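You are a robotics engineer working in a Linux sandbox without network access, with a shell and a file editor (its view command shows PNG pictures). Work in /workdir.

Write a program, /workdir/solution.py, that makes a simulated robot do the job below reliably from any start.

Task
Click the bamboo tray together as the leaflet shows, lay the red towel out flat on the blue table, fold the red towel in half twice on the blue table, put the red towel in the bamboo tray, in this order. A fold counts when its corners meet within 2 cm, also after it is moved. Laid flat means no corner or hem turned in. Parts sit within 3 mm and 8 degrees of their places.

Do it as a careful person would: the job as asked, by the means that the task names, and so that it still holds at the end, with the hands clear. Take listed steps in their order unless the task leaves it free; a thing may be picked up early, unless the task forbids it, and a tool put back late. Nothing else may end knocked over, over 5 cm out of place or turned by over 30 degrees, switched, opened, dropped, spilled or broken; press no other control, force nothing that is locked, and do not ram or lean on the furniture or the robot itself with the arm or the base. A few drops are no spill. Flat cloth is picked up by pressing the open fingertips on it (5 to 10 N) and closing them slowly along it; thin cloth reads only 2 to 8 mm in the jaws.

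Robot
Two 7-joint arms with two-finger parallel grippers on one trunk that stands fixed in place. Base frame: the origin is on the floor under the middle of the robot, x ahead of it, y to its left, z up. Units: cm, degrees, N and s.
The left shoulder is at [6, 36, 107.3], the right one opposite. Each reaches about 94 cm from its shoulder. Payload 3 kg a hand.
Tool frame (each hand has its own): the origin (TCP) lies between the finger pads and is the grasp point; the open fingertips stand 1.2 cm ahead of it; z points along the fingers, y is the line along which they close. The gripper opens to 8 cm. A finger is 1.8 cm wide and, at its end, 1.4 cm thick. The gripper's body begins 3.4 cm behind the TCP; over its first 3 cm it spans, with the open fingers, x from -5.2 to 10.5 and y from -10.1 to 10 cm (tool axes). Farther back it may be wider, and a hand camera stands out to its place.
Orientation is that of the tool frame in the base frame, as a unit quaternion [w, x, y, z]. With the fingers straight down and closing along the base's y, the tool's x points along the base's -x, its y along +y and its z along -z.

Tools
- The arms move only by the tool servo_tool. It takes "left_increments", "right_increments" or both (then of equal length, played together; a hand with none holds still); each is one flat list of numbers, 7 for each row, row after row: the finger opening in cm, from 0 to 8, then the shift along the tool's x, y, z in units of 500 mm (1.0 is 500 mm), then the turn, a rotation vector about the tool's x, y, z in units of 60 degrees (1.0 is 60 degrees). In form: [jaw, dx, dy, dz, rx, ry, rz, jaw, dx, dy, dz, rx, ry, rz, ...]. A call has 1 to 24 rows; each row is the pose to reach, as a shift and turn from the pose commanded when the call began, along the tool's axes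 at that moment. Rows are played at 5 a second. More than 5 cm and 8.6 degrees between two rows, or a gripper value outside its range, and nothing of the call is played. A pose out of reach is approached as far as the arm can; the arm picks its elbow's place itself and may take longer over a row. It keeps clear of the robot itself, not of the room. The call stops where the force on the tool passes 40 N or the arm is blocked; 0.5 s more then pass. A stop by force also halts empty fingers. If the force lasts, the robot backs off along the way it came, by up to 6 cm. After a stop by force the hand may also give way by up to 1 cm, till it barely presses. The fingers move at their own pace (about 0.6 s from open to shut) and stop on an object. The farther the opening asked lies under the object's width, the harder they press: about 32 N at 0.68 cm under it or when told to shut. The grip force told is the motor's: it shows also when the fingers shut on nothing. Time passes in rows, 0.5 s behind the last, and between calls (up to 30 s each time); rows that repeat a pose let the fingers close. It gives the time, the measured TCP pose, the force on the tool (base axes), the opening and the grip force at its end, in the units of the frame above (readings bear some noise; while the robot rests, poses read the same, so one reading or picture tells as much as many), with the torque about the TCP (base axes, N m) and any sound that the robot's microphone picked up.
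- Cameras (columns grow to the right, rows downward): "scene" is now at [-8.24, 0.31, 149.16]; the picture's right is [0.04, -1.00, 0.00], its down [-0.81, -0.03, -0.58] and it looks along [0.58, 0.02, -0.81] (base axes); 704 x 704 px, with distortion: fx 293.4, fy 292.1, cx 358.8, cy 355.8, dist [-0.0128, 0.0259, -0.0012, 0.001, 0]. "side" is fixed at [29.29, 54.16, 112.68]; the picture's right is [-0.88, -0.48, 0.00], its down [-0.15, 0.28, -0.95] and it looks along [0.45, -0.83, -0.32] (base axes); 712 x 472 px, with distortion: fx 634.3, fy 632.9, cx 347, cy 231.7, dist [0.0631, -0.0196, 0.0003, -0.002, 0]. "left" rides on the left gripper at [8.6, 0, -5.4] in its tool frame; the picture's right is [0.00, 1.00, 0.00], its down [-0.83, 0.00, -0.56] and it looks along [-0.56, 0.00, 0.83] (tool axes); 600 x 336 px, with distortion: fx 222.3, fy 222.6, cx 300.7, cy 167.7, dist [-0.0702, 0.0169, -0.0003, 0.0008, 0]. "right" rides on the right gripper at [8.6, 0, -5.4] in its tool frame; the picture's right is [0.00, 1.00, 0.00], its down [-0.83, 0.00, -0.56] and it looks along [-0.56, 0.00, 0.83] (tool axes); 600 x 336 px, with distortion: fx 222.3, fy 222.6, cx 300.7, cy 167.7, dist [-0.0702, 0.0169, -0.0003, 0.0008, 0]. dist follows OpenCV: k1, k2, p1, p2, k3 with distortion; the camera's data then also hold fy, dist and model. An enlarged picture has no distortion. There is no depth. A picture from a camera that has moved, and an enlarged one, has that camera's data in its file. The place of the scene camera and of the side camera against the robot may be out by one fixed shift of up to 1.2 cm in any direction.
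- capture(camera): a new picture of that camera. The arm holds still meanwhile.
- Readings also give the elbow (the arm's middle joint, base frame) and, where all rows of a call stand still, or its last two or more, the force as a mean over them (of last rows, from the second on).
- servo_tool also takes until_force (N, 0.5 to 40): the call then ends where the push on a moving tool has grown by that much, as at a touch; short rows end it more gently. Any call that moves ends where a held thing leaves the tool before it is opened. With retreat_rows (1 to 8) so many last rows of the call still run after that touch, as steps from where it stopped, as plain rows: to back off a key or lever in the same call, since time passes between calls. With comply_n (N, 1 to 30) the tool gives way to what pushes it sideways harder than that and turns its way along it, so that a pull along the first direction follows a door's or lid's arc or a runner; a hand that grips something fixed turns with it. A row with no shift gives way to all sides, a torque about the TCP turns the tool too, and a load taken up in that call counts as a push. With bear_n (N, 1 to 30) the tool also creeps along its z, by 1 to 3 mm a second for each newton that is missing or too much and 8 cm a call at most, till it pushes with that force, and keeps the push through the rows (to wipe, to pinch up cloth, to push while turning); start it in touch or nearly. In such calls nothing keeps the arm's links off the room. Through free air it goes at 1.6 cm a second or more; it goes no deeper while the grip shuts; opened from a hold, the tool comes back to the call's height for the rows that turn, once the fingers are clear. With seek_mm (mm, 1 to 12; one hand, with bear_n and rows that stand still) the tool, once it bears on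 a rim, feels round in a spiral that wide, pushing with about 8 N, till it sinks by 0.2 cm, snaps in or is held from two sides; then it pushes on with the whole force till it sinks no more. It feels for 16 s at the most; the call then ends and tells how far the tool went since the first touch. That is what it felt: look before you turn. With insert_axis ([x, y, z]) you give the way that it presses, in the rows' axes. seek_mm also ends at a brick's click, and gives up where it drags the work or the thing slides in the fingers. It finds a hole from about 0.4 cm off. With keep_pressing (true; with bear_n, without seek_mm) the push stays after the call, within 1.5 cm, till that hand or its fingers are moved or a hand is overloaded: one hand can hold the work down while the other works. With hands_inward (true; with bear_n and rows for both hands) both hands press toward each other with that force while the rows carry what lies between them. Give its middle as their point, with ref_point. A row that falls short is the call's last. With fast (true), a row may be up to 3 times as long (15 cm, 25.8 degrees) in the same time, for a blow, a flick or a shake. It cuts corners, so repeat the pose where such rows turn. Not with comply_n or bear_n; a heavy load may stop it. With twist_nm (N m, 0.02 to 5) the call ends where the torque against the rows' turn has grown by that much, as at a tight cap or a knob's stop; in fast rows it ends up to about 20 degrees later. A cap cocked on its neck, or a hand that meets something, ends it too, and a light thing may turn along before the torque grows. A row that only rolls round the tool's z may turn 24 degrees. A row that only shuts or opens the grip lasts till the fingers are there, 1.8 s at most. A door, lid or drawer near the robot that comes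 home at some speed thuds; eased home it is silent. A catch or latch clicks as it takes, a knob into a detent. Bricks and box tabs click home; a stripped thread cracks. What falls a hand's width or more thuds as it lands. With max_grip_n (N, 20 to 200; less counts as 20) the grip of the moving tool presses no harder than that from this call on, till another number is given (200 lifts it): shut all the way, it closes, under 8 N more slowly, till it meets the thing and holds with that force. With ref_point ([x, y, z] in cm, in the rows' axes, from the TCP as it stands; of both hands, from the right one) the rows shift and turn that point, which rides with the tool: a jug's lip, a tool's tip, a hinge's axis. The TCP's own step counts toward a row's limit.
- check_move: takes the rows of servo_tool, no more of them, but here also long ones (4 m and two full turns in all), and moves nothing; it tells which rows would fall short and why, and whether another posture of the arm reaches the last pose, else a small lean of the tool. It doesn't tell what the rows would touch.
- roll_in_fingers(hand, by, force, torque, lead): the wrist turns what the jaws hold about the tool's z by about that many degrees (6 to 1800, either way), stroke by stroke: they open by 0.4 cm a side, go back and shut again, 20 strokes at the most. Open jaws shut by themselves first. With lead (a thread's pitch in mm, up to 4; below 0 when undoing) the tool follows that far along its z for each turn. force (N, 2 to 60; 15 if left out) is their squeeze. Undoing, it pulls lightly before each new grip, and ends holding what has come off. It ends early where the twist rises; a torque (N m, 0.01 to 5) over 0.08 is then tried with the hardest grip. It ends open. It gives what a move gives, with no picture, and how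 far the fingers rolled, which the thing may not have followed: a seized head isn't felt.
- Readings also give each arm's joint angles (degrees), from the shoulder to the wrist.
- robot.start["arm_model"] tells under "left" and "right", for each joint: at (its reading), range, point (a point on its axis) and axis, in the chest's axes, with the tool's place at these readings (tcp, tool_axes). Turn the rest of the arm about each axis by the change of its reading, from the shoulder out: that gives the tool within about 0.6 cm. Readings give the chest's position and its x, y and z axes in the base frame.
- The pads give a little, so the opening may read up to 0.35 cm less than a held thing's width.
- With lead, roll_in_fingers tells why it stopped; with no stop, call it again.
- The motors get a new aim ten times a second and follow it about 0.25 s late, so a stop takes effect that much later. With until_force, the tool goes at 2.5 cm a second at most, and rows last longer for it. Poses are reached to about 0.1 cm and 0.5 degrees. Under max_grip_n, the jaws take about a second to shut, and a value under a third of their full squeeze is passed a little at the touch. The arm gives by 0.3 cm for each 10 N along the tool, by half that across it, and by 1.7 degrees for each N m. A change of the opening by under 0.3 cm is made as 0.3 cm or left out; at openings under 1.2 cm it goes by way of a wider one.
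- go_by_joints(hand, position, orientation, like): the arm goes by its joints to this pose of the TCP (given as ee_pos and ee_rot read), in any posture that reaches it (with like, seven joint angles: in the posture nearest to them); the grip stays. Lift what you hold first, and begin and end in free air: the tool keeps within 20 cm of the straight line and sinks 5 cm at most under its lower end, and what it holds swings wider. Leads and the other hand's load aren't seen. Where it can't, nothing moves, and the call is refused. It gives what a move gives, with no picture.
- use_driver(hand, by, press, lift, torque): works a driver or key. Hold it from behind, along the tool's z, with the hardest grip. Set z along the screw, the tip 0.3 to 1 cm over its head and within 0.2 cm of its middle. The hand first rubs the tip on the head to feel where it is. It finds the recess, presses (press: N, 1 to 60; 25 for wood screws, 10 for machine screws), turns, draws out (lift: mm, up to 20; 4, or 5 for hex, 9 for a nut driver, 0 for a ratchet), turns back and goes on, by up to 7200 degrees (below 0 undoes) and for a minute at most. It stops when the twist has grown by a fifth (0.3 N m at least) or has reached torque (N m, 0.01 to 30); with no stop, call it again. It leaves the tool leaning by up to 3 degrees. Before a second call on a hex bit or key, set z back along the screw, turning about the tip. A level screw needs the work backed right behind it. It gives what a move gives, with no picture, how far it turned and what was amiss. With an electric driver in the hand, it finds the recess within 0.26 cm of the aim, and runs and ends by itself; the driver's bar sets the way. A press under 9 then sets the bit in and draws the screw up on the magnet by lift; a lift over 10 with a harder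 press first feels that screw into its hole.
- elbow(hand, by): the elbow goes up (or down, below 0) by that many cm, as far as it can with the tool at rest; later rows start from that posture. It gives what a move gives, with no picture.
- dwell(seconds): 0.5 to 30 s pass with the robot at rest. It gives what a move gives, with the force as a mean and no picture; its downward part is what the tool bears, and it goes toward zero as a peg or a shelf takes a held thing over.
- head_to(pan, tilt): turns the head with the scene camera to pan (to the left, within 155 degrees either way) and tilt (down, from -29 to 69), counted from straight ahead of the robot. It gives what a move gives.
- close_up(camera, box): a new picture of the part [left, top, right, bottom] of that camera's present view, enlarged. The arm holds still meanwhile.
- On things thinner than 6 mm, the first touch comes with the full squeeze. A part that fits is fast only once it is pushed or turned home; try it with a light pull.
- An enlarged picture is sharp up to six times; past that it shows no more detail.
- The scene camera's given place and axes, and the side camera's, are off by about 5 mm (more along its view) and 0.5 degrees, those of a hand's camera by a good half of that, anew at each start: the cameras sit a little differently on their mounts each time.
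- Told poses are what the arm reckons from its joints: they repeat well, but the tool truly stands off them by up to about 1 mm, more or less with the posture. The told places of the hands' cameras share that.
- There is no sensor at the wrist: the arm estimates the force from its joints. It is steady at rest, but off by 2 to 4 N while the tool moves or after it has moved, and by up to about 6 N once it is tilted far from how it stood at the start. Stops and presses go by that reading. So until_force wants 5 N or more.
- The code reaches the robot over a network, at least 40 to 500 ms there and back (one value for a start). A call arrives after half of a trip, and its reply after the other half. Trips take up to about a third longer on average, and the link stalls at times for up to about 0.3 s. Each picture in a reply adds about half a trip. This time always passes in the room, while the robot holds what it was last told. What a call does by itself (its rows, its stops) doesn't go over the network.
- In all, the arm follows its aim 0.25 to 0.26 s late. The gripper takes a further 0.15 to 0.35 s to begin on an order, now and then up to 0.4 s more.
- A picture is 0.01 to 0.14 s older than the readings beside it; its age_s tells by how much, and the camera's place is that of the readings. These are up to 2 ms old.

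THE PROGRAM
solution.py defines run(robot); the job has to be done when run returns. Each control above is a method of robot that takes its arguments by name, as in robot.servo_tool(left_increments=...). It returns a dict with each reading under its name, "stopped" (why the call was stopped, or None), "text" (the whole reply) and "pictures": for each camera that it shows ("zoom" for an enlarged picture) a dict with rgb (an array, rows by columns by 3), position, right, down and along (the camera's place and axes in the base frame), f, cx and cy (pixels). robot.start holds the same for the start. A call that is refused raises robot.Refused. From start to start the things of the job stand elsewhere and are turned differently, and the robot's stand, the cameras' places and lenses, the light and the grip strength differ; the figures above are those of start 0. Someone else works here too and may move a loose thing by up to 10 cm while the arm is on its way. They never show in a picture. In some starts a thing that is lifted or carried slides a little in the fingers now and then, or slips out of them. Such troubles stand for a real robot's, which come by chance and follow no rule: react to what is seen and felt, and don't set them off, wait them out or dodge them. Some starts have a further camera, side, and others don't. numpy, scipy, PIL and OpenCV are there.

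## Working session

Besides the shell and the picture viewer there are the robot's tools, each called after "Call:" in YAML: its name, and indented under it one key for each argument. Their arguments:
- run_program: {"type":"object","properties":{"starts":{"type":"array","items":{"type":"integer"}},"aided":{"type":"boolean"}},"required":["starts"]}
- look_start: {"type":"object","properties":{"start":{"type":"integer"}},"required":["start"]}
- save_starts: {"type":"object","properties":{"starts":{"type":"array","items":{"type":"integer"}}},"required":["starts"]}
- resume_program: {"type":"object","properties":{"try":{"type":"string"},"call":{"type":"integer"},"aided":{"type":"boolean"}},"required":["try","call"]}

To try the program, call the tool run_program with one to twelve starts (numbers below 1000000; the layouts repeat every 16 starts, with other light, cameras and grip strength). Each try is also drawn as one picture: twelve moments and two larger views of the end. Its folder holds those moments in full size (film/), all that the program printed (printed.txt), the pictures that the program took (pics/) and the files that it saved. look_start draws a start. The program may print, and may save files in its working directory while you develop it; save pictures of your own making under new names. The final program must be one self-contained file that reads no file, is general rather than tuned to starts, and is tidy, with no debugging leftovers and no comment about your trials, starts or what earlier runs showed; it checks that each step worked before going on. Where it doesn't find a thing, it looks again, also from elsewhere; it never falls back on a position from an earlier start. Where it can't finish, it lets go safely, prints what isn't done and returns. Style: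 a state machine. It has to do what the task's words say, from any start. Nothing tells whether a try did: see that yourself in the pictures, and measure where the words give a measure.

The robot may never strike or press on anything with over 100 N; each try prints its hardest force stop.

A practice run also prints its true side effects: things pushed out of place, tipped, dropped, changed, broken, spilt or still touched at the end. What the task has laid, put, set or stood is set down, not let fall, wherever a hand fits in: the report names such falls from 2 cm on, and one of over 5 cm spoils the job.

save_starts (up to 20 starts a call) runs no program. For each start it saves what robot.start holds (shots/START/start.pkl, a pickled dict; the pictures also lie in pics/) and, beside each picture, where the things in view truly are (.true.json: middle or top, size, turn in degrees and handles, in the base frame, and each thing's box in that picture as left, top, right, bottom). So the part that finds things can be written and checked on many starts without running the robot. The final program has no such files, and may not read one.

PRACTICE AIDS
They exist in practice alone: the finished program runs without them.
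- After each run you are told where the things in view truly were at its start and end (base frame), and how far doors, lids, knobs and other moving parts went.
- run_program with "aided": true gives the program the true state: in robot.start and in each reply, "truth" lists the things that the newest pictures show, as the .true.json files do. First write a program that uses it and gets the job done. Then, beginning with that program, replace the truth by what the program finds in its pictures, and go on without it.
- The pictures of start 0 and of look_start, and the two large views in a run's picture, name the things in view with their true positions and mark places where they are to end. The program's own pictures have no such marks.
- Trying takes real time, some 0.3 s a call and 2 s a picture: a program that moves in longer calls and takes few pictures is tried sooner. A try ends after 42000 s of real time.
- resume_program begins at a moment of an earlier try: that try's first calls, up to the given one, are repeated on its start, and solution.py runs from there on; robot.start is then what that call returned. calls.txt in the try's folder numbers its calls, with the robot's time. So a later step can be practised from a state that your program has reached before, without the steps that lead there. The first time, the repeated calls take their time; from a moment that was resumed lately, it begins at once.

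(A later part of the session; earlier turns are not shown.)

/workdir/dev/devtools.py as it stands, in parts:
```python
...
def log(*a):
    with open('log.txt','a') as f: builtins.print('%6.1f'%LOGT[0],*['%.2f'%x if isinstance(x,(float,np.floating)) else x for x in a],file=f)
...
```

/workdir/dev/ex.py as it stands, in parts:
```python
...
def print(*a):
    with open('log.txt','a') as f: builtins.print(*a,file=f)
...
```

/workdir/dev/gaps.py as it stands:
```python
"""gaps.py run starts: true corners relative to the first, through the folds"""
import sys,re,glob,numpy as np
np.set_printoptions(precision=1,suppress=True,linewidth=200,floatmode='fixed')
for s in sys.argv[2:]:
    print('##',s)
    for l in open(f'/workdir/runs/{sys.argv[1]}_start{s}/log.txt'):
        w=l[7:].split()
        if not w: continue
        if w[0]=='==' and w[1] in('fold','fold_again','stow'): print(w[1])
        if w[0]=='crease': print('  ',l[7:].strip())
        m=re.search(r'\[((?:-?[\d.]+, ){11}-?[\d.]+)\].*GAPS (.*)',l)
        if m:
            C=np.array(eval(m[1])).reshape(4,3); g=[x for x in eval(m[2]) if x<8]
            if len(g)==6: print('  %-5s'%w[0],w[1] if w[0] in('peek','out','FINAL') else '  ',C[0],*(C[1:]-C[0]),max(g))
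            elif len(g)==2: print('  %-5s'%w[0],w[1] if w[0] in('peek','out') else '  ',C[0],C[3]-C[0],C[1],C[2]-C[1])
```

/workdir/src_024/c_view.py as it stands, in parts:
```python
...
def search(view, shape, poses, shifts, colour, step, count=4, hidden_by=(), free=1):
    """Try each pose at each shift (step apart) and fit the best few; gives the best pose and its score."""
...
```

View /workdir/dev/m.png

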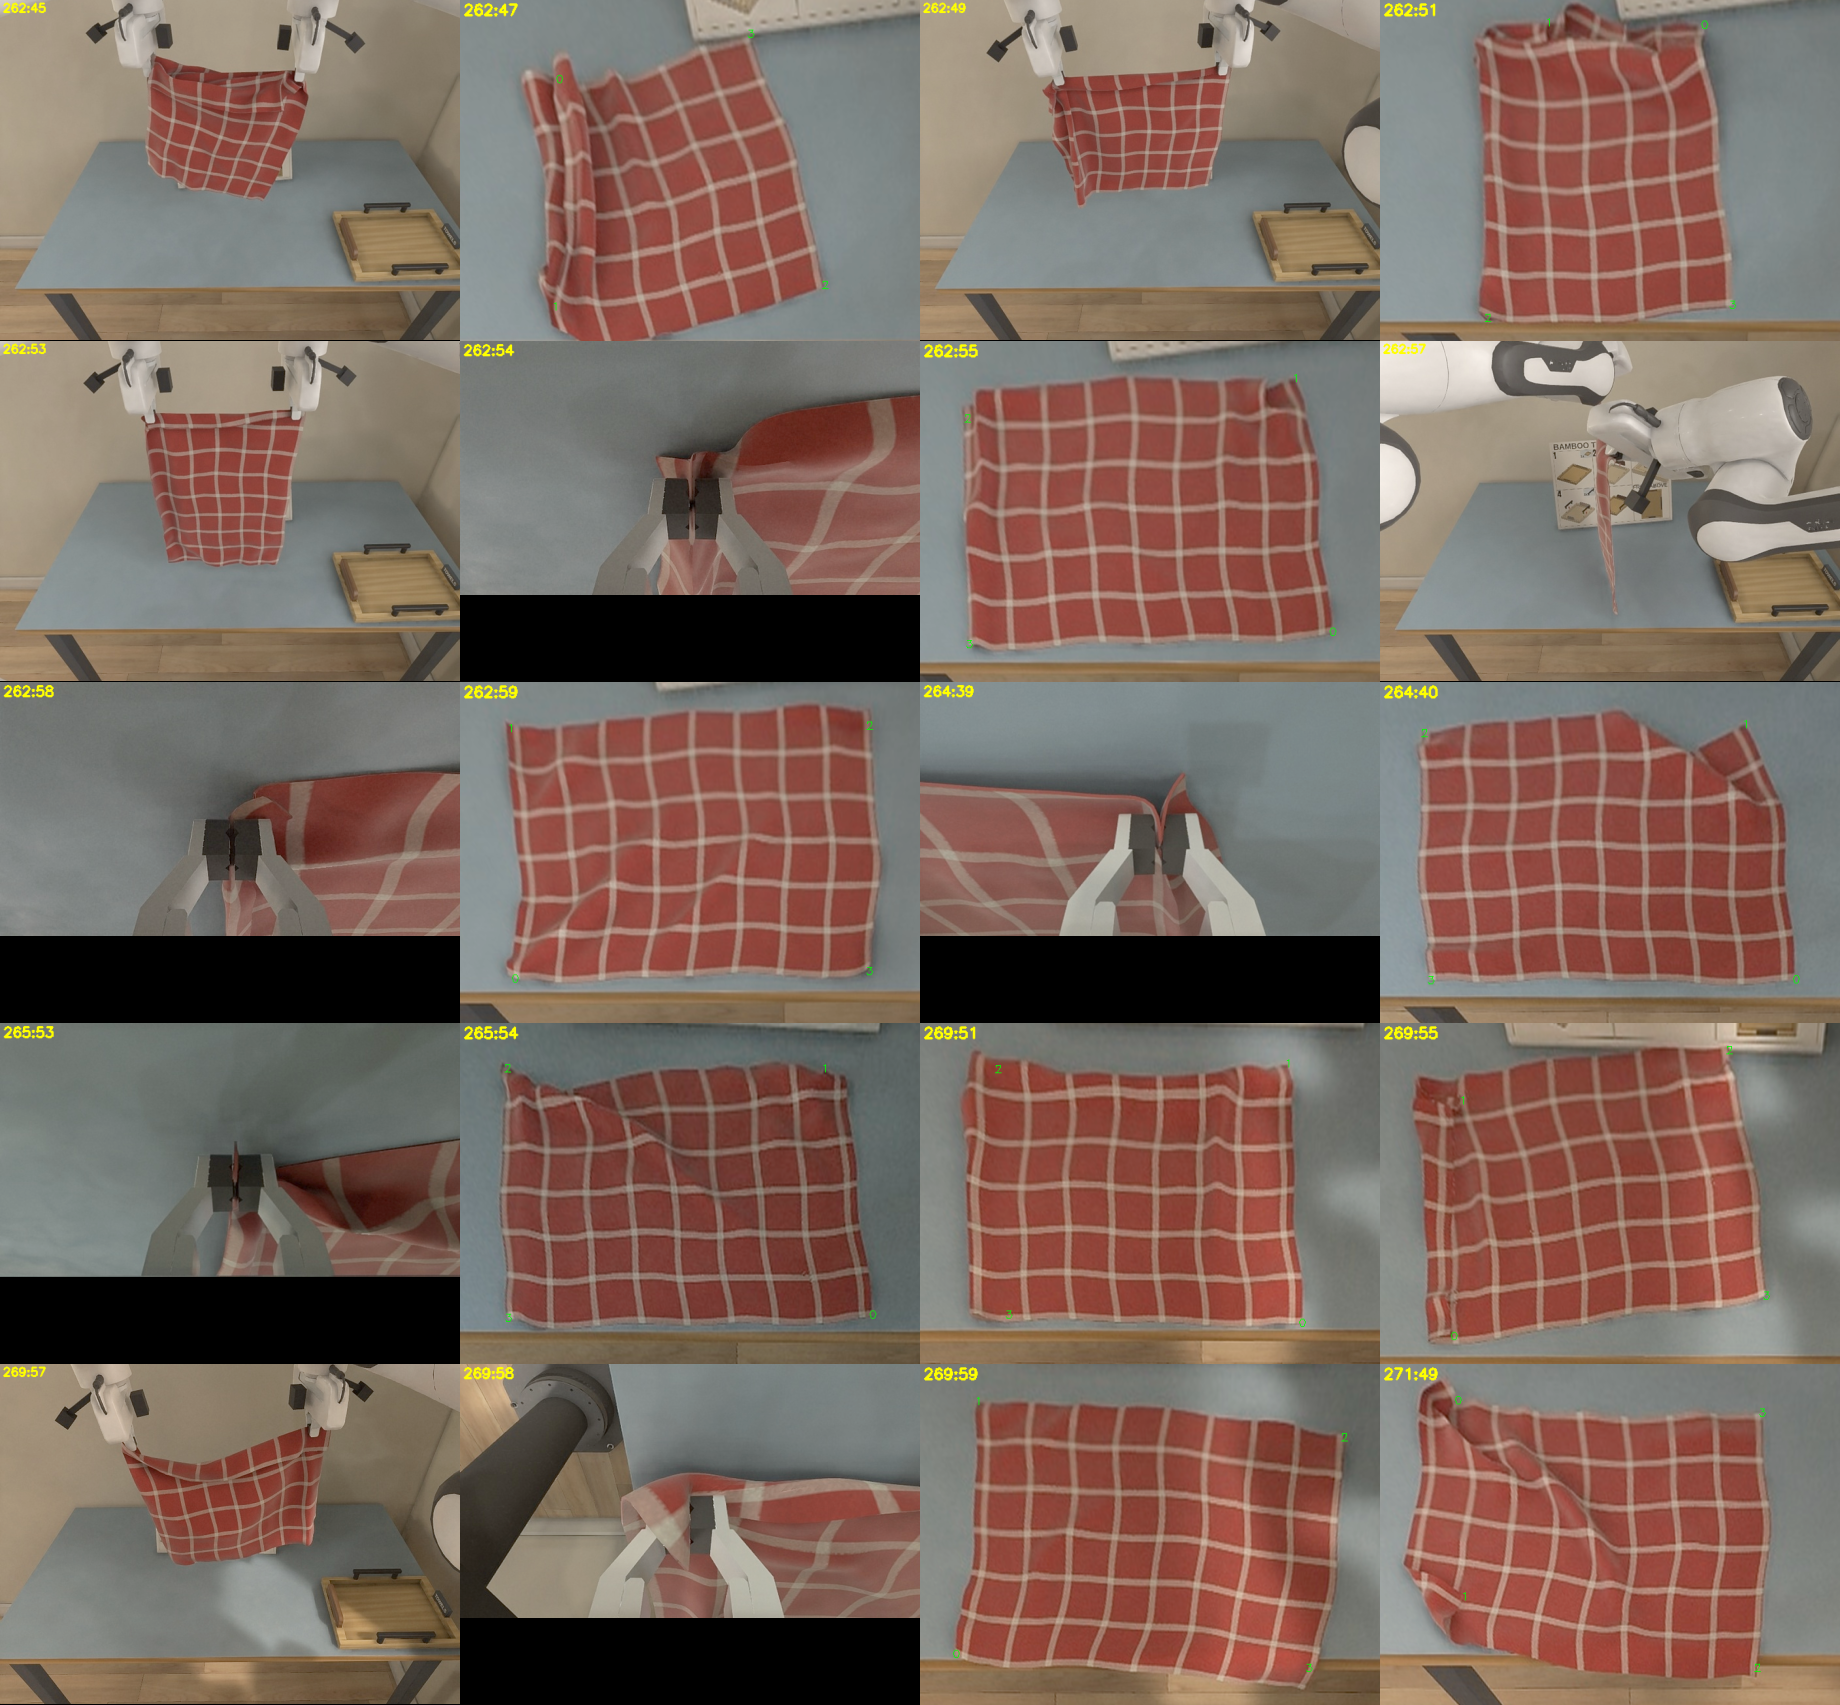

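```bash
cd /workdir && cat > dev/pin.py <<'E'
"""pin.py RUN: pinch points of spreads against the nearest true corner (along the edge, across it)"""
import sys,glob,re,numpy as np
np.set_printoptions(precision=1,suppress=True,floatmode='fixed')
for d in sorted(glob.glob(f'/workdir/runs/{sys.argv[1]}_start*')):
    C=None;sp=False
    for l in open(d+'/log.txt'):
        w=l[7:].split()
        if not w: continue
        if w[0]=='==': sp=w[1]=='spread'
        if w[0]=='seen': m=re.search(r'\[((?:-?[\d.]+, ){11}-?[\d.]+)\] ([\d.]+) ([\d.]+)',l); C=np.array(eval(m[1])).reshape(4,3) if m else None; op=m and float(m[3])
        if sp and w[0]=='hold':
            m=re.search(r'Hold\(\[\s*(\S+)\s+(\S+).*?way (\S+) span (\S+) \((\d+)',l); way=np.radians(float(m[3])); e=np.array([np.cos(way),np.sin(way)]); n=np.array([e[1],-e[0]]); kind='X' if m[5]=='90' else 'O'
            if C is not None and (C.mean(0)[:2]-[float(m[1]),float(m[2])])@n<0: n=-n
            if kind=='O': print('\n',d[-3:],op,'way',m[3],end=' ')
        if sp and w[0]=='pinch' and C is not None and kind=='O':
            for h,p,wd in re.findall(r"\('(\w+)', array\((.*?)\), ([\d.]+)\)",l):
                p=np.array(eval(p)); k=np.linalg.norm(C[:,:2]-p[:2],axis=1).argmin(); r=p[:2]-C[k,:2]
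                print(h[0],f'c{k}',np.array([r@e*(-1 if h=='left' else 1),r@n]),wd,end=' | ')
E
python3 dev/pin.py 027; echo; for s in 256 257 260 265 266 267; do echo "## $s"; sed -n '/CLOTH/,$p' runs/027_start$s/log.txt | grep -B1 "TROUBLE the hands\|TROUBLE a hand\|no posture" | grep "  !" | cut -c1-520 | head -3; done
```

```text
 257 0.16 way 86 l c3 [ 0.7 -0.5] 0.62 | r c0 [-18.6  -1.2] 0.85 | 
 260 0.23 way 86 l c0 [1.1 3.2] 0.38 | r c1 [1.8 0.5] 0.82 | 
 260 0.24 way 76 l c0 [0.2 2.6] 0.33 | r c1 [ 4.2 -4.4] 0.33 | 
 260 0.59 way 119 l c2 [4.2 2.5] 1.2 | r c3 [3.0 2.8] 0.3 | 
 260 0.36 way 23 l c2 [-2.0  0.3] 0.4 | r c3 [ 4.9 -0.5] 0.53 | 
 262 0.23 way 86 l c0 [1.4 3.5] 0.43 | r c1 [1.6 0.5] 0.29 | 
 262 0.7 way 99 l c1 [ 1.9 -0.9] 0.84 | r c2 [2.8 1.8] 0.34 | 
 262 0.73 way 93 l c2 [1.4 2.5] 0.36 | r c3 [2.8 2.2] 0.43 | 
 262 0.95 way 7 l c1 [1.8 1.7] 0.22 | r c0 [2.5 2.4] 0.77 | 
 263 0.23 way 86 l c0 [1.5 3.6] 0.53 | r c1 [1.4 0.6] 0.53 | 
 263 0.2 way 24 l c2 [-8.4 -5.0] 0.0 | r c2 [-8.4 -5.2] 0.0 | l c2 [-7.3 -3.5] 0.0 | r c2 [-7.1 -4.1] 0.46 | l c2 [-6.2 -2.2] 0.46 | 
 263 0.2 way 1 
 263 0.2 way 40 l c2 [-8.9 -4.7] 0.0 | r c2 [-7.9 -4.6] 0.0 | l c2 [-7.8 -3.2] 0.0 | r c2 [-6.4 -3.5] 0.34 | l c2 [-6.7 -2.3] 0.0 | 
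 263 0.2 way 5 
 263 0.2 way 5 
 263 0.2 way 4 
 263 0.2 way 4 
 263 0.2 way 5 
 264 0.24 way 114 l c1 [-9.9 -2.8] 0.22 | r c3 [-4.9  1.0] 0.38 | 
 265 0.23 way 86 l c0 [1.1 3.6] 0.38 | r c1 [1.8 0.7] 0.43 | 
 265 0.71 way 101 l c1 [-5.0 -0.8] 0.43 | r c2 [2.6 1.9] 0.31 | 
 265 0.77 way 93 l c2 [2.1 2.5] 1.32 | r c3 [2.7 2.3] 0.17 | 
 266 0.23 way 86 l c0 [2.0 3.5] 0.42 | r c1 [1.0 0.4] 0.37 | 
 267 0.23 way 86 l c0 [1.4 3.5] 0.46 | r c1 [1.5 0.6] 0.46 | 
 269 0.23 way 86 l c0 [1.6 3.7] 0.41 | r c1 [1.4 0.8] 0.59 | 
 269 0.72 way 98 l c1 [-4.8  3.9] 0.0 | r c2 [2.5 2.0] 0.32 | l c1 [-3.4  4.9] 0.0 | l c1 [-2.1  5.9] 0.24 | 
 269 0.72 way 97 l c2 [2.3 2.7] 0.0 | r c3 [2.7 2.2] 0.0 | l c2 [3.5 3.9] 0.22 | r c3 [3.6 3.5] 0.22 | 
 269 0.89 way 98 l c0 [-0.7  1.6] 0.19 | r c3 [2.7 2.4] 0.0 | r c3 [4.0 3.4] 0.22 | 
 271 0.23 way 86 l c0 [1.9 3.7] 0.55 | r c1 [1.1 0.8] 0.48 | 
 271 0.25 way 62 l c3 [-3.7 -1.5] 0.0 | r c2 [-1.7 -7.1] 0.41 | l c3 [-2.4 -0.3] 0.0 | l c3 [-1.4  1.0] 0.0 | 
 271 0.25 way 65 l c3 [-4.5 -1.8] 0.0 | r c2 [-1.6 -7.1] 0.8 | l c3 [-3.3 -0.5] 0.0 | l c3 [-2.2  0.7] 0.0 | 
 271 0.25 way 77 l c3 [-4.4 -1.7] 0.21 | r c2 [-1.4 -3.8] 0.28 | 
 271 0.54 way 143 l c1 [1.4 2.0] 0.73 | r c0 [2.0 2.6] 0.29 | 
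## 256
 484.5      ! {'fast': True} ['the left forearm leant on something, up to 10 N', 'stopped in row 12 (right hand): the arm was blocked; the commanded pose is now the measured one'] [('left', array([4.54, 0.92])), ('right', array([4.66, 0.82]))] [('left', [52.29, 20.55, 85.74], [21, 12, -2, 139, 0, 29, -68]), ('right', [53.45, 1.3, 85.86], [66, 31, -29, 114, 21, 41, -69])]
 494.7      ! {'fast': True} ['the left forearm leant on something, up to 16 N', 'stopped in row 12 (right hand): the arm was blocked; the commanded pose is now the measured one'] [('left', array([4.2 , 0.63])), ('right', array([4.24, 1.11]))] [('left', [52.23, 20.46, 85.4], [14, 13, 4, 139, -2, 28, -67]), ('right', [53.12, 1.33, 85.44], [69, 32, -31, 114, 24, 42, -71])]
## 257
 499.7      ! {} ['left hand out of reach, approached as far as the arm can: row 6 (row 6: the arm would meet the other arm; shor'] [('left', array([16.41,  0.21])), ('right', array([15.76,  0.48]))] [('left', [55.91, -22.93, 90.33], [60, 47, -12, 77, -4, 48, -36]), ('right', [55.24, -43.0, 89.79], [-13, 5, 5, 148, 7, 12, -103])]
 604.7      ! {} ['left hand out of reach, approached as far as the arm can: row 11 (row 11: the arm would meet the other arm; sh', 'the left forearm leant on something, up to 9 N'] [('left', array([14.98, 94.94]))] [('left', [47.73, 45.22, 101.71], [96, 43, -113, 142, 44, 67, -141])]
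 665.3      ! {} ['left hand out of reach, approached as far as the arm can: row 1 (row 1: the arm would meet the other arm; shor'] [('left', array([30.59, 89.51]))] [('left', [57.05, 31.52, 97.6], [133, -2, -128, 132, -2, 47, -83])]
## 260
 612.5      ! {} ['right hand out of reach, approached as far as the arm can: row 2 (row 2: joint 1, 2 at its end (1 is at the sh'] [('left', array([13.4 ,  0.16])), ('right', array([14.7 ,  6.88]))] [('left', [61.91, 20.5, 85.85], [-51, 64, 75, 115, -72, 67, -123]), ('right', [46.02, 19.04, 86.58], [164, -97, -94, 107, -98, 61, 91])]
## 265
 672.4      ! {} ['the right forearm leant on something, up to 98 N', 'hardest press of base, trunk or arm so far: 92 N', 'stopped in row 13 (right hand): the arm was blocked; the commanded pose is now the measured one'] [('left', array([2.67, 4.77])), ('right', array([1.96, 3.02]))] [('left', [70.2, -18.11, 124.43], [12, 35, 36, 76, -50, 14, -18]), ('right', [46.26, -20.35, 124.15], [79, -80, -59, 154, -82, 26, -18])]
 683.3      ! {'fast': True} ['the right forearm leant on something, up to 108 N', 'hardest press of base, trunk or arm so far: 92 N', 'stopped in row 2 (right hand): the arm was blocked (forearm on something outside); the commanded pose is now t'] [('left', array([ 78.33, 105.55])), ('right', array([ 35.42, 107.81]))] [('left', [70.43, -18.06, 123.74], [12, 36, 36, 76, -48, 15, -20]), ('right', [46.32, -20.61, 124.21], [78, -80, -59, 154, -79, 26, -19])]
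 689.1      ! {'fast': True} ['the right forearm leant on something, up to 129 N', 'hardest press of base, trunk or arm so far: 102 N', 'stopped in row 3 (right hand): the arm was blocked (forearm on something outside); the commanded pose is now t'] [('left', array([ 78.36, 105.68])), ('right', array([ 35.47, 107.27]))] [('left', [70.45, -17.97, 124.24], [11, 36, 38, 75, -48, 15, -21]), ('right', [46.15, -21.06, 125.22], [77, -80, -58, 154, -76, 26, -20])]
## 266
 632.1      ! {} ['right hand out of reach, approached as far as the arm can: row 15 (row 15: the arm would meet the other arm; s'] [('left', array([12.34, 15.27])), ('right', array([13.94, 15.84]))] [('left', [66.34, -0.18, 112.51], [-39, 46, 85, 105, -65, 42, -45]), ('right', [48.08, 6.38, 110.67], [132, -55, -80, 130, -90, 37, 33])]
## 267
 442.3      ! {} ['right hand out of reach, approached as far as the arm can: row 2 (row 2: joint 1, 2 at its end (1 is at the sh'] [('left', array([13.29,  0.36])), ('right', array([15.01,  6.84]))] [('left', [70.25, 20.56, 85.76], [2, 36, 13, 102, -11, 44, -70]), ('right', [47.79, 18.75, 86.73], [164, -99, -92, 105, -99, 62, -1])]
 558.7      ! {} ['right hand out of reach, approached as far as the arm can: row 1 (row 1: joint 1, 2 at its end (1 is at the sh'] [('left', array([15.71,  0.3 ])), ('right', array([18.04, 10.18]))] [('left', [68.52, 21.25, 87.36], [-23, 38, 40, 105, -33, 48, -56]), ('right', [49.48, 19.24, 89.0], [164, -99, -90, 103, -96, 60, -4])]
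```

```bash
cd /workdir && python3 dev/gaps.py 027 256 257 261 262 269 | grep -v crease | cut -c1-120
```

```text
## 256
fold
fold
fold
  peek  53 [47.4 21.7 74.1] [1.6 1.0 0.1] [82.5 22.7 74.1] [ 1.8 -1.5  0.0]
  seen     [47.5 21.6 74.1] [1.6 1.0 0.1] [83.2 21.5 74.1] [ 1.3 -1.2  0.0]
  seen     [47.5 21.6 74.1] [1.6 1.0 0.1] [83.2 21.5 74.1] [ 1.3 -1.2  0.0]
  seen     [47.5 21.6 74.1] [1.6 1.0 0.1] [83.2 21.5 74.1] [ 1.3 -1.2  0.0]
  seen     [43.6 21.9 73.5] [1.4 0.7 0.7] [79.0 19.7 74.1] [ 1.2 -1.3  0.0]
fold_again
  peek  60 [43.9 21.0 76.4] [ 0.8  1.1 -0.6] [78.4 20.1 74.1] [ 1.1 -1.1  0.1]
  out   61 [73.1 21.1 90.3] [ 0.3  1.1 -1.1] [49.1 21.7 74.3] [-1.0  0.1 -0.2]
  peek  62 [49.8 21.1 77.7] [-0.6  0.7 -3.4] [-1.6  0.8 -3.6] [ 0.7  1.1 -0.8] 4.0
  seen     [48.4 21.7 74.4] [ 0.8  0.1 -0.1] [-0.2  0.2 -0.3] [1.6 0.9 0.1] 2.0
  seen     [44.1 21.6 74.3] [ 0.7  0.1 -0.1] [-0.3  0.2 -0.4] [1.5 1.0 0.2] 2.1
stow
  seen     [44.1 21.6 74.3] [ 0.7  0.1 -0.1] [-0.3  0.2 -0.4] [1.5 1.0 0.2] 2.1
stow
  peek  70 [44.2 20.9 76.5] [ 0.5  0.2 -0.6] [ 0.0  0.2 -0.2] [ 1.0  1.1 -0.8] 1.7
  peek  71 [ 53.8 -12.0  79.3] [ 0.1  0.2 -0.6] [-0.2  0.2  0.0] [ 0.4  1.1 -1.1] 1.6
  seen     [ 50.7 -11.7  75.0] [-0.1  0.1 -0.1] [-1.4 -0.1 -0.3] [1.9 1.1 0.1] 3.5
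  FINAL 73 [ 50.7 -11.7  75.0] [-0.1  0.1 -0.1] [-1.4 -0.1 -0.3] [1.9 1.1 0.1] 3.5
## 257
fold
fold
  peek  41 [32.5 10.8 74.1] [0.8 0.9 0.0] [68.0  9.8 74.1] [0.7 0.3 0.2]
  seen     [32.6 11.0 74.1] [0.8 0.8 0.0] [68.2  9.9 74.1] [0.7 0.3 0.2]
  seen     [28.4 11.0 73.4] [0.6 0.8 0.7] [63.8 10.1 74.1] [0.6 0.5 0.2]
fold_again
  peek  44 [29.0 10.3 76.9] [ 0.1  0.8 -0.1] [62.9 10.4 74.1] [0.3 0.7 0.2]
  out   45 [59.0 10.3 90.5] [ 0.1  0.8 -0.2] [34.4 11.2 74.3] [ 0.1  0.7 -0.2]
  peek  46 [35.1 10.8 77.9] [-0.7  0.5 -3.7] [-0.5  1.1 -3.8] [ 0.2  0.7 -0.1] 4.0
  seen     [33.6 11.4 74.4] [ 0.9 -0.1 -0.2] [ 1.0  0.5 -0.3] [0.4 0.5 0.1] 1.2
  seen     [28.2 11.1 74.3] [ 0.9 -0.1 -0.1] [ 1.0  0.6 -0.3] [0.3 0.5 0.1] 1.2
stow
  seen     [28.2 11.1 74.3] [ 0.9 -0.1 -0.1] [ 1.0  0.6 -0.3] [0.3 0.5 0.1] 1.2
stow
  peek  54 [28.8 10.4 77.6] [ 0.6  0.1 -1.2] [ 0.6  0.7 -1.4] [0.2 0.4 0.0] 1.7
  seen     [45.0 16.5 76.4] [-0.4  0.7 -0.2] [-0.6  1.3 -0.4] [ 0.7  0.4 -0.1] 1.6
  peek  60 [46.3 16.6 76.5] [ 0.0  0.3 -0.1] [-0.1  0.9 -0.2] [0.2 0.9 0.0] 0.9
  peek  61 [ 49.9  13.2 125.0] [0.0 0.3 0.0] [-0.1  0.9 -0.2] [0.1 0.9 0.0] 0.9
  peek  62 [58.9 37.5 76.7] [ 0.8  0.0 -0.2] [ 1.2  0.1 -0.3] [ 1.0 -0.1  0.0] 1.2
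  seen     [58.6 39.6 74.7] [ 0.5  0.0 -0.2] [ 0.9  0.7 -0.5] [0.9 0.0 0.1] 1.2
## 261
fold
  peek  50 [37.0 15.0 74.1] [1.1 0.4 0.1] [72.3 15.2 74.2] [ 0.8 -0.3  0.1]
  seen     [36.9 15.0 74.1] [1.1 0.4 0.1] [72.3 15.2 74.2] [ 0.8 -0.3  0.1]
  seen     [33.0 15.2 73.2] [0.9 0.3 0.9] [68.2 14.9 74.2] [ 0.8 -0.3  0.1]
fold_again
  peek  53 [33.5 14.5 76.5] [ 0.5  0.4 -0.3] [67.6 14.9 74.2] [ 0.7 -0.3  0.1]
  out   54 [63.4 14.7 90.7] [ 0.2  0.3 -0.6] [39.3 15.7 74.1] [-0.5 -0.2  0.0]
  peek  55 [39.6 15.0 78.0] [-0.4  0.7 -3.9] [-1.0  0.5 -3.9] [ 0.4  0.3 -0.4] 4.1
  seen     [37.7 15.4 74.3] [ 1.5  0.4 -0.1] [ 1.0  0.1 -0.2] [0.9 0.3 0.2] 1.6
  seen     [32.9 15.1 74.1] [1.4 0.4 0.0] [ 0.9  0.1 -0.1] [0.8 0.2 0.3] 1.5
stow
  seen     [32.9 15.1 74.1] [1.4 0.4 0.0] [ 0.9  0.1 -0.1] [0.8 0.2 0.3] 1.5
stow
  peek  63 [33.5 14.3 77.3] [ 0.9  0.6 -1.4] [ 0.6  0.3 -1.2] [ 0.5  0.2 -0.5] 1.8
  peek  64 [ 44.1 -18.1  80.4] [ 0.3  0.6 -1.5] [ 0.2  0.3 -1.2] [ 0.3  0.2 -0.6] 1.6
  seen     [ 39.3 -17.9  76.1] [ 1.2  0.6 -1.3] [ 1.0  0.4 -1.4] [ 1.1  0.3 -0.8] 1.9
  FINAL 66 [ 39.3 -17.9  76.1] [ 1.2  0.6 -1.3] [ 1.0  0.4 -1.4] [ 1.1  0.3 -0.8] 1.9
## 262
fold
  peek  63 [41.8 18.2 75.0] [ 1.0  0.2 -0.9] [76.8 18.6 75.3] [ 0.7 -0.4 -1.2]
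  seen     [41.8 18.2 75.0] [ 1.0  0.2 -0.9] [76.8 18.6 75.2] [ 0.7 -0.4 -1.1]
  seen     [38.5 18.4 74.5] [ 1.1  0.1 -0.6] [73.7 17.6 75.0] [ 0.8 -0.5 -0.9]
fold_again
  peek  66 [38.6 17.8 76.6] [ 0.8  0.3 -1.1] [73.1 17.8 75.0] [ 0.8 -0.6 -0.9]
  out   67 [68.5 17.8 90.5] [ 0.2  0.4 -1.3] [44.0 18.5 74.1] [-1.1 -1.3  0.8]
  peek  68 [44.3 17.8 77.8] [-0.6  0.7 -3.7] [-1.7 -0.6 -2.7] [ 0.8  0.4 -1.1] 3.8
  seen     [43.2 18.5 75.1] [ 0.5  0.0 -1.0] [-0.7 -1.3 -0.7] [ 0.8  0.0 -0.8] 2.0
  seen     [39.2 18.6 74.9] [ 0.6  0.0 -0.8] [-0.7 -1.3 -0.5] [ 0.9  0.0 -0.6] 2.1
stow
  seen     [39.2 18.6 74.9] [ 0.6  0.0 -0.8] [-0.7 -1.3 -0.5] [ 0.9  0.0 -0.6] 2.1
stow
  peek  76 [38.8 18.0 76.7] [ 0.8  0.0 -1.2] [-0.2 -1.5 -0.2] [ 0.8  0.1 -1.0] 2.1
  peek  77 [ 48.7 -14.5  79.6] [ 0.2  0.0 -1.3] [-0.2 -1.5  0.0] [ 0.2  0.2 -1.2] 2.1
  seen     [ 46.0 -14.2  75.7] [-0.7 -0.1 -1.0] [-1.7 -1.7 -0.1] [ 0.4  0.1 -0.9] 2.9
  FINAL 79 [ 46.0 -14.2  75.7] [-0.7 -0.1 -1.0] [-1.7 -1.7 -0.1] [ 0.4  0.1 -0.9] 2.9
## 269
fold
  peek  62 [42.2 18.9 74.3] [ 0.3 -0.9 -0.2] [77.0 19.1 74.2] [ 0.8 -1.0 -0.1]
  seen     [42.2 19.0 74.2] [ 0.3 -0.9 -0.1] [77.0 19.2 74.2] [ 0.8 -1.0 -0.1]
  seen     [39.1 19.2 74.0] [ 0.3 -0.8 -0.1] [73.9 18.3 74.2] [ 0.8 -1.0 -0.1]
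fold_again
  peek  65 [38.9 18.5 76.4] [ 0.5 -0.6 -0.7] [73.2 18.3 74.2] [ 0.8 -1.0 -0.1]
  out   66 [68.7 18.7 90.2] [ 0.0 -0.6 -0.7] [44.3 18.2 74.3] [-1.1 -1.4  0.1]
  peek  67 [44.5 17.9 77.8] [-0.3  0.4 -3.4] [-1.5 -1.2 -3.3] [ 0.4 -0.7 -0.7] 3.8
  seen     [43.2 18.2 74.7] [ 1.0  0.1 -0.4] [-0.2 -1.4 -0.4] [ 0.4 -0.6 -0.4] 1.9
```

```bash
cd /workdir/dev && python3 flat.py 027 260:39,43 266:50,54 267:39,43 271:41,45 265:46 269:41 256:72 262:78 -w 440; cat > mid.py <<'E'
"""mid.py RUN...: crease pinch against the true middle, and the fold's outcome (top minus bottom)"""
import sys,glob,re,numpy as np
np.set_printoptions(precision=1,suppress=True,floatmode='fixed')
for run in sys.argv[1:]:
  for d in sorted(glob.glob(f'/workdir/runs/{run}_start*')):
    C=None;st='';P={}
    for l in open(d+'/log.txt'):
        w=l[7:].split()
        if not w: continue
        if w[0]=='==': st=w[1]; P={}; 
        if st=='fold' and w[0]=='pinch':
            for h,p,wd in re.findall(r"\('(\w+)', array\((.*?)\), ([\d.]+)\)",l): P[h]=(np.array(eval(p)),wd,P.get(h,(0,0,0))[2]+1)
        m=re.search(r'\[((?:-?[\d.]+, ){11}-?[\d.]+)\]',l) if w[0]=='seen' else None
        if m:
            D=np.array(eval(m[1])).reshape(4,3)
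            if st=='fold' and len(P)==2 and 'GAPS' in l:
                out=[]
                for h in('right','left'):
                    p=P[h][0]; a,b=min(((0,3),(1,2)),key=lambda e:np.linalg.norm((C[e[0]]+C[e[1]])/2-p))
                    if C[a,1]>C[b,1]: a,b=b,a
                    e=(C[b]-C[a])[:2]; L=np.linalg.norm(e); e/=L
                    out.append('d %5.2f L %.1f w %s*%d -> %s'%((p-(C[a]+C[b])/2)[:2]@e,L,P[h][1],P[h][2],D[b]-D[a]))
                print(d[-12:],'ccw' if np.cross(C[1]-C[0],C[2]-C[1])[2]>0 else 'cw ',' | '.join(out)); P={}
            C=D
E
python3 mid.py 024 027
```

```text
024_start241 ccw d  0.26 L 50.0 w 0.44*1 -> [1.0 2.0 0.0] | d -0.15 L 49.6 w 0.24*1 -> [ 1.2 -0.4  0.1]
024_start242 ccw d  0.35 L 50.0 w 0.47*1 -> [0.7 0.4 0.1] | d  0.11 L 49.8 w 0.25*1 -> [ 0.7 -0.3  0.1]
024_start243 ccw d -0.09 L 49.3 w 0.24*1 -> [0.4 0.2 0.2] | d  0.06 L 49.4 w 0.24*1 -> [ 0.3 -0.3  0.1]
024_start244 ccw d  0.06 L 49.6 w 0.23*2 -> [0.9 0.9 0.2] | d -0.03 L 49.3 w 0.23*1 -> [0.8 0.2 0.1]
024_start246 cw  d  0.21 L 49.2 w 0.25*1 -> [-1.0 -0.2  0.6] | d  0.40 L 48.3 w 0.22*1 -> [-1.9  0.0  1.4]
027_start256 ccw d  0.05 L 49.5 w 0.2*1 -> [1.6 1.0 0.1] | d  0.20 L 49.6 w 0.22*2 -> [ 1.3 -1.2  0.0]
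027_start257 ccw d  0.44 L 50.0 w 0.23*1 -> [0.8 0.8 0.0] | d  0.10 L 49.2 w 0.25*2 -> [0.7 0.3 0.2]
027_start261 ccw d  0.15 L 50.0 w 0.29*1 -> [1.1 0.4 0.1] | d  0.18 L 49.3 w 0.34*1 -> [ 0.8 -0.3  0.1]
027_start262 cw  d  0.31 L 48.4 w 0.24*1 -> [-1.0 -0.2  0.9] | d  0.02 L 48.5 w 0.29*1 -> [-0.7  0.4  1.1]
027_start269 cw  d  0.33 L 49.0 w 0.24*1 -> [-0.3  0.9  0.1] | d  0.02 L 49.7 w 0.35*1 -> [-0.8  1.0  0.1]
```

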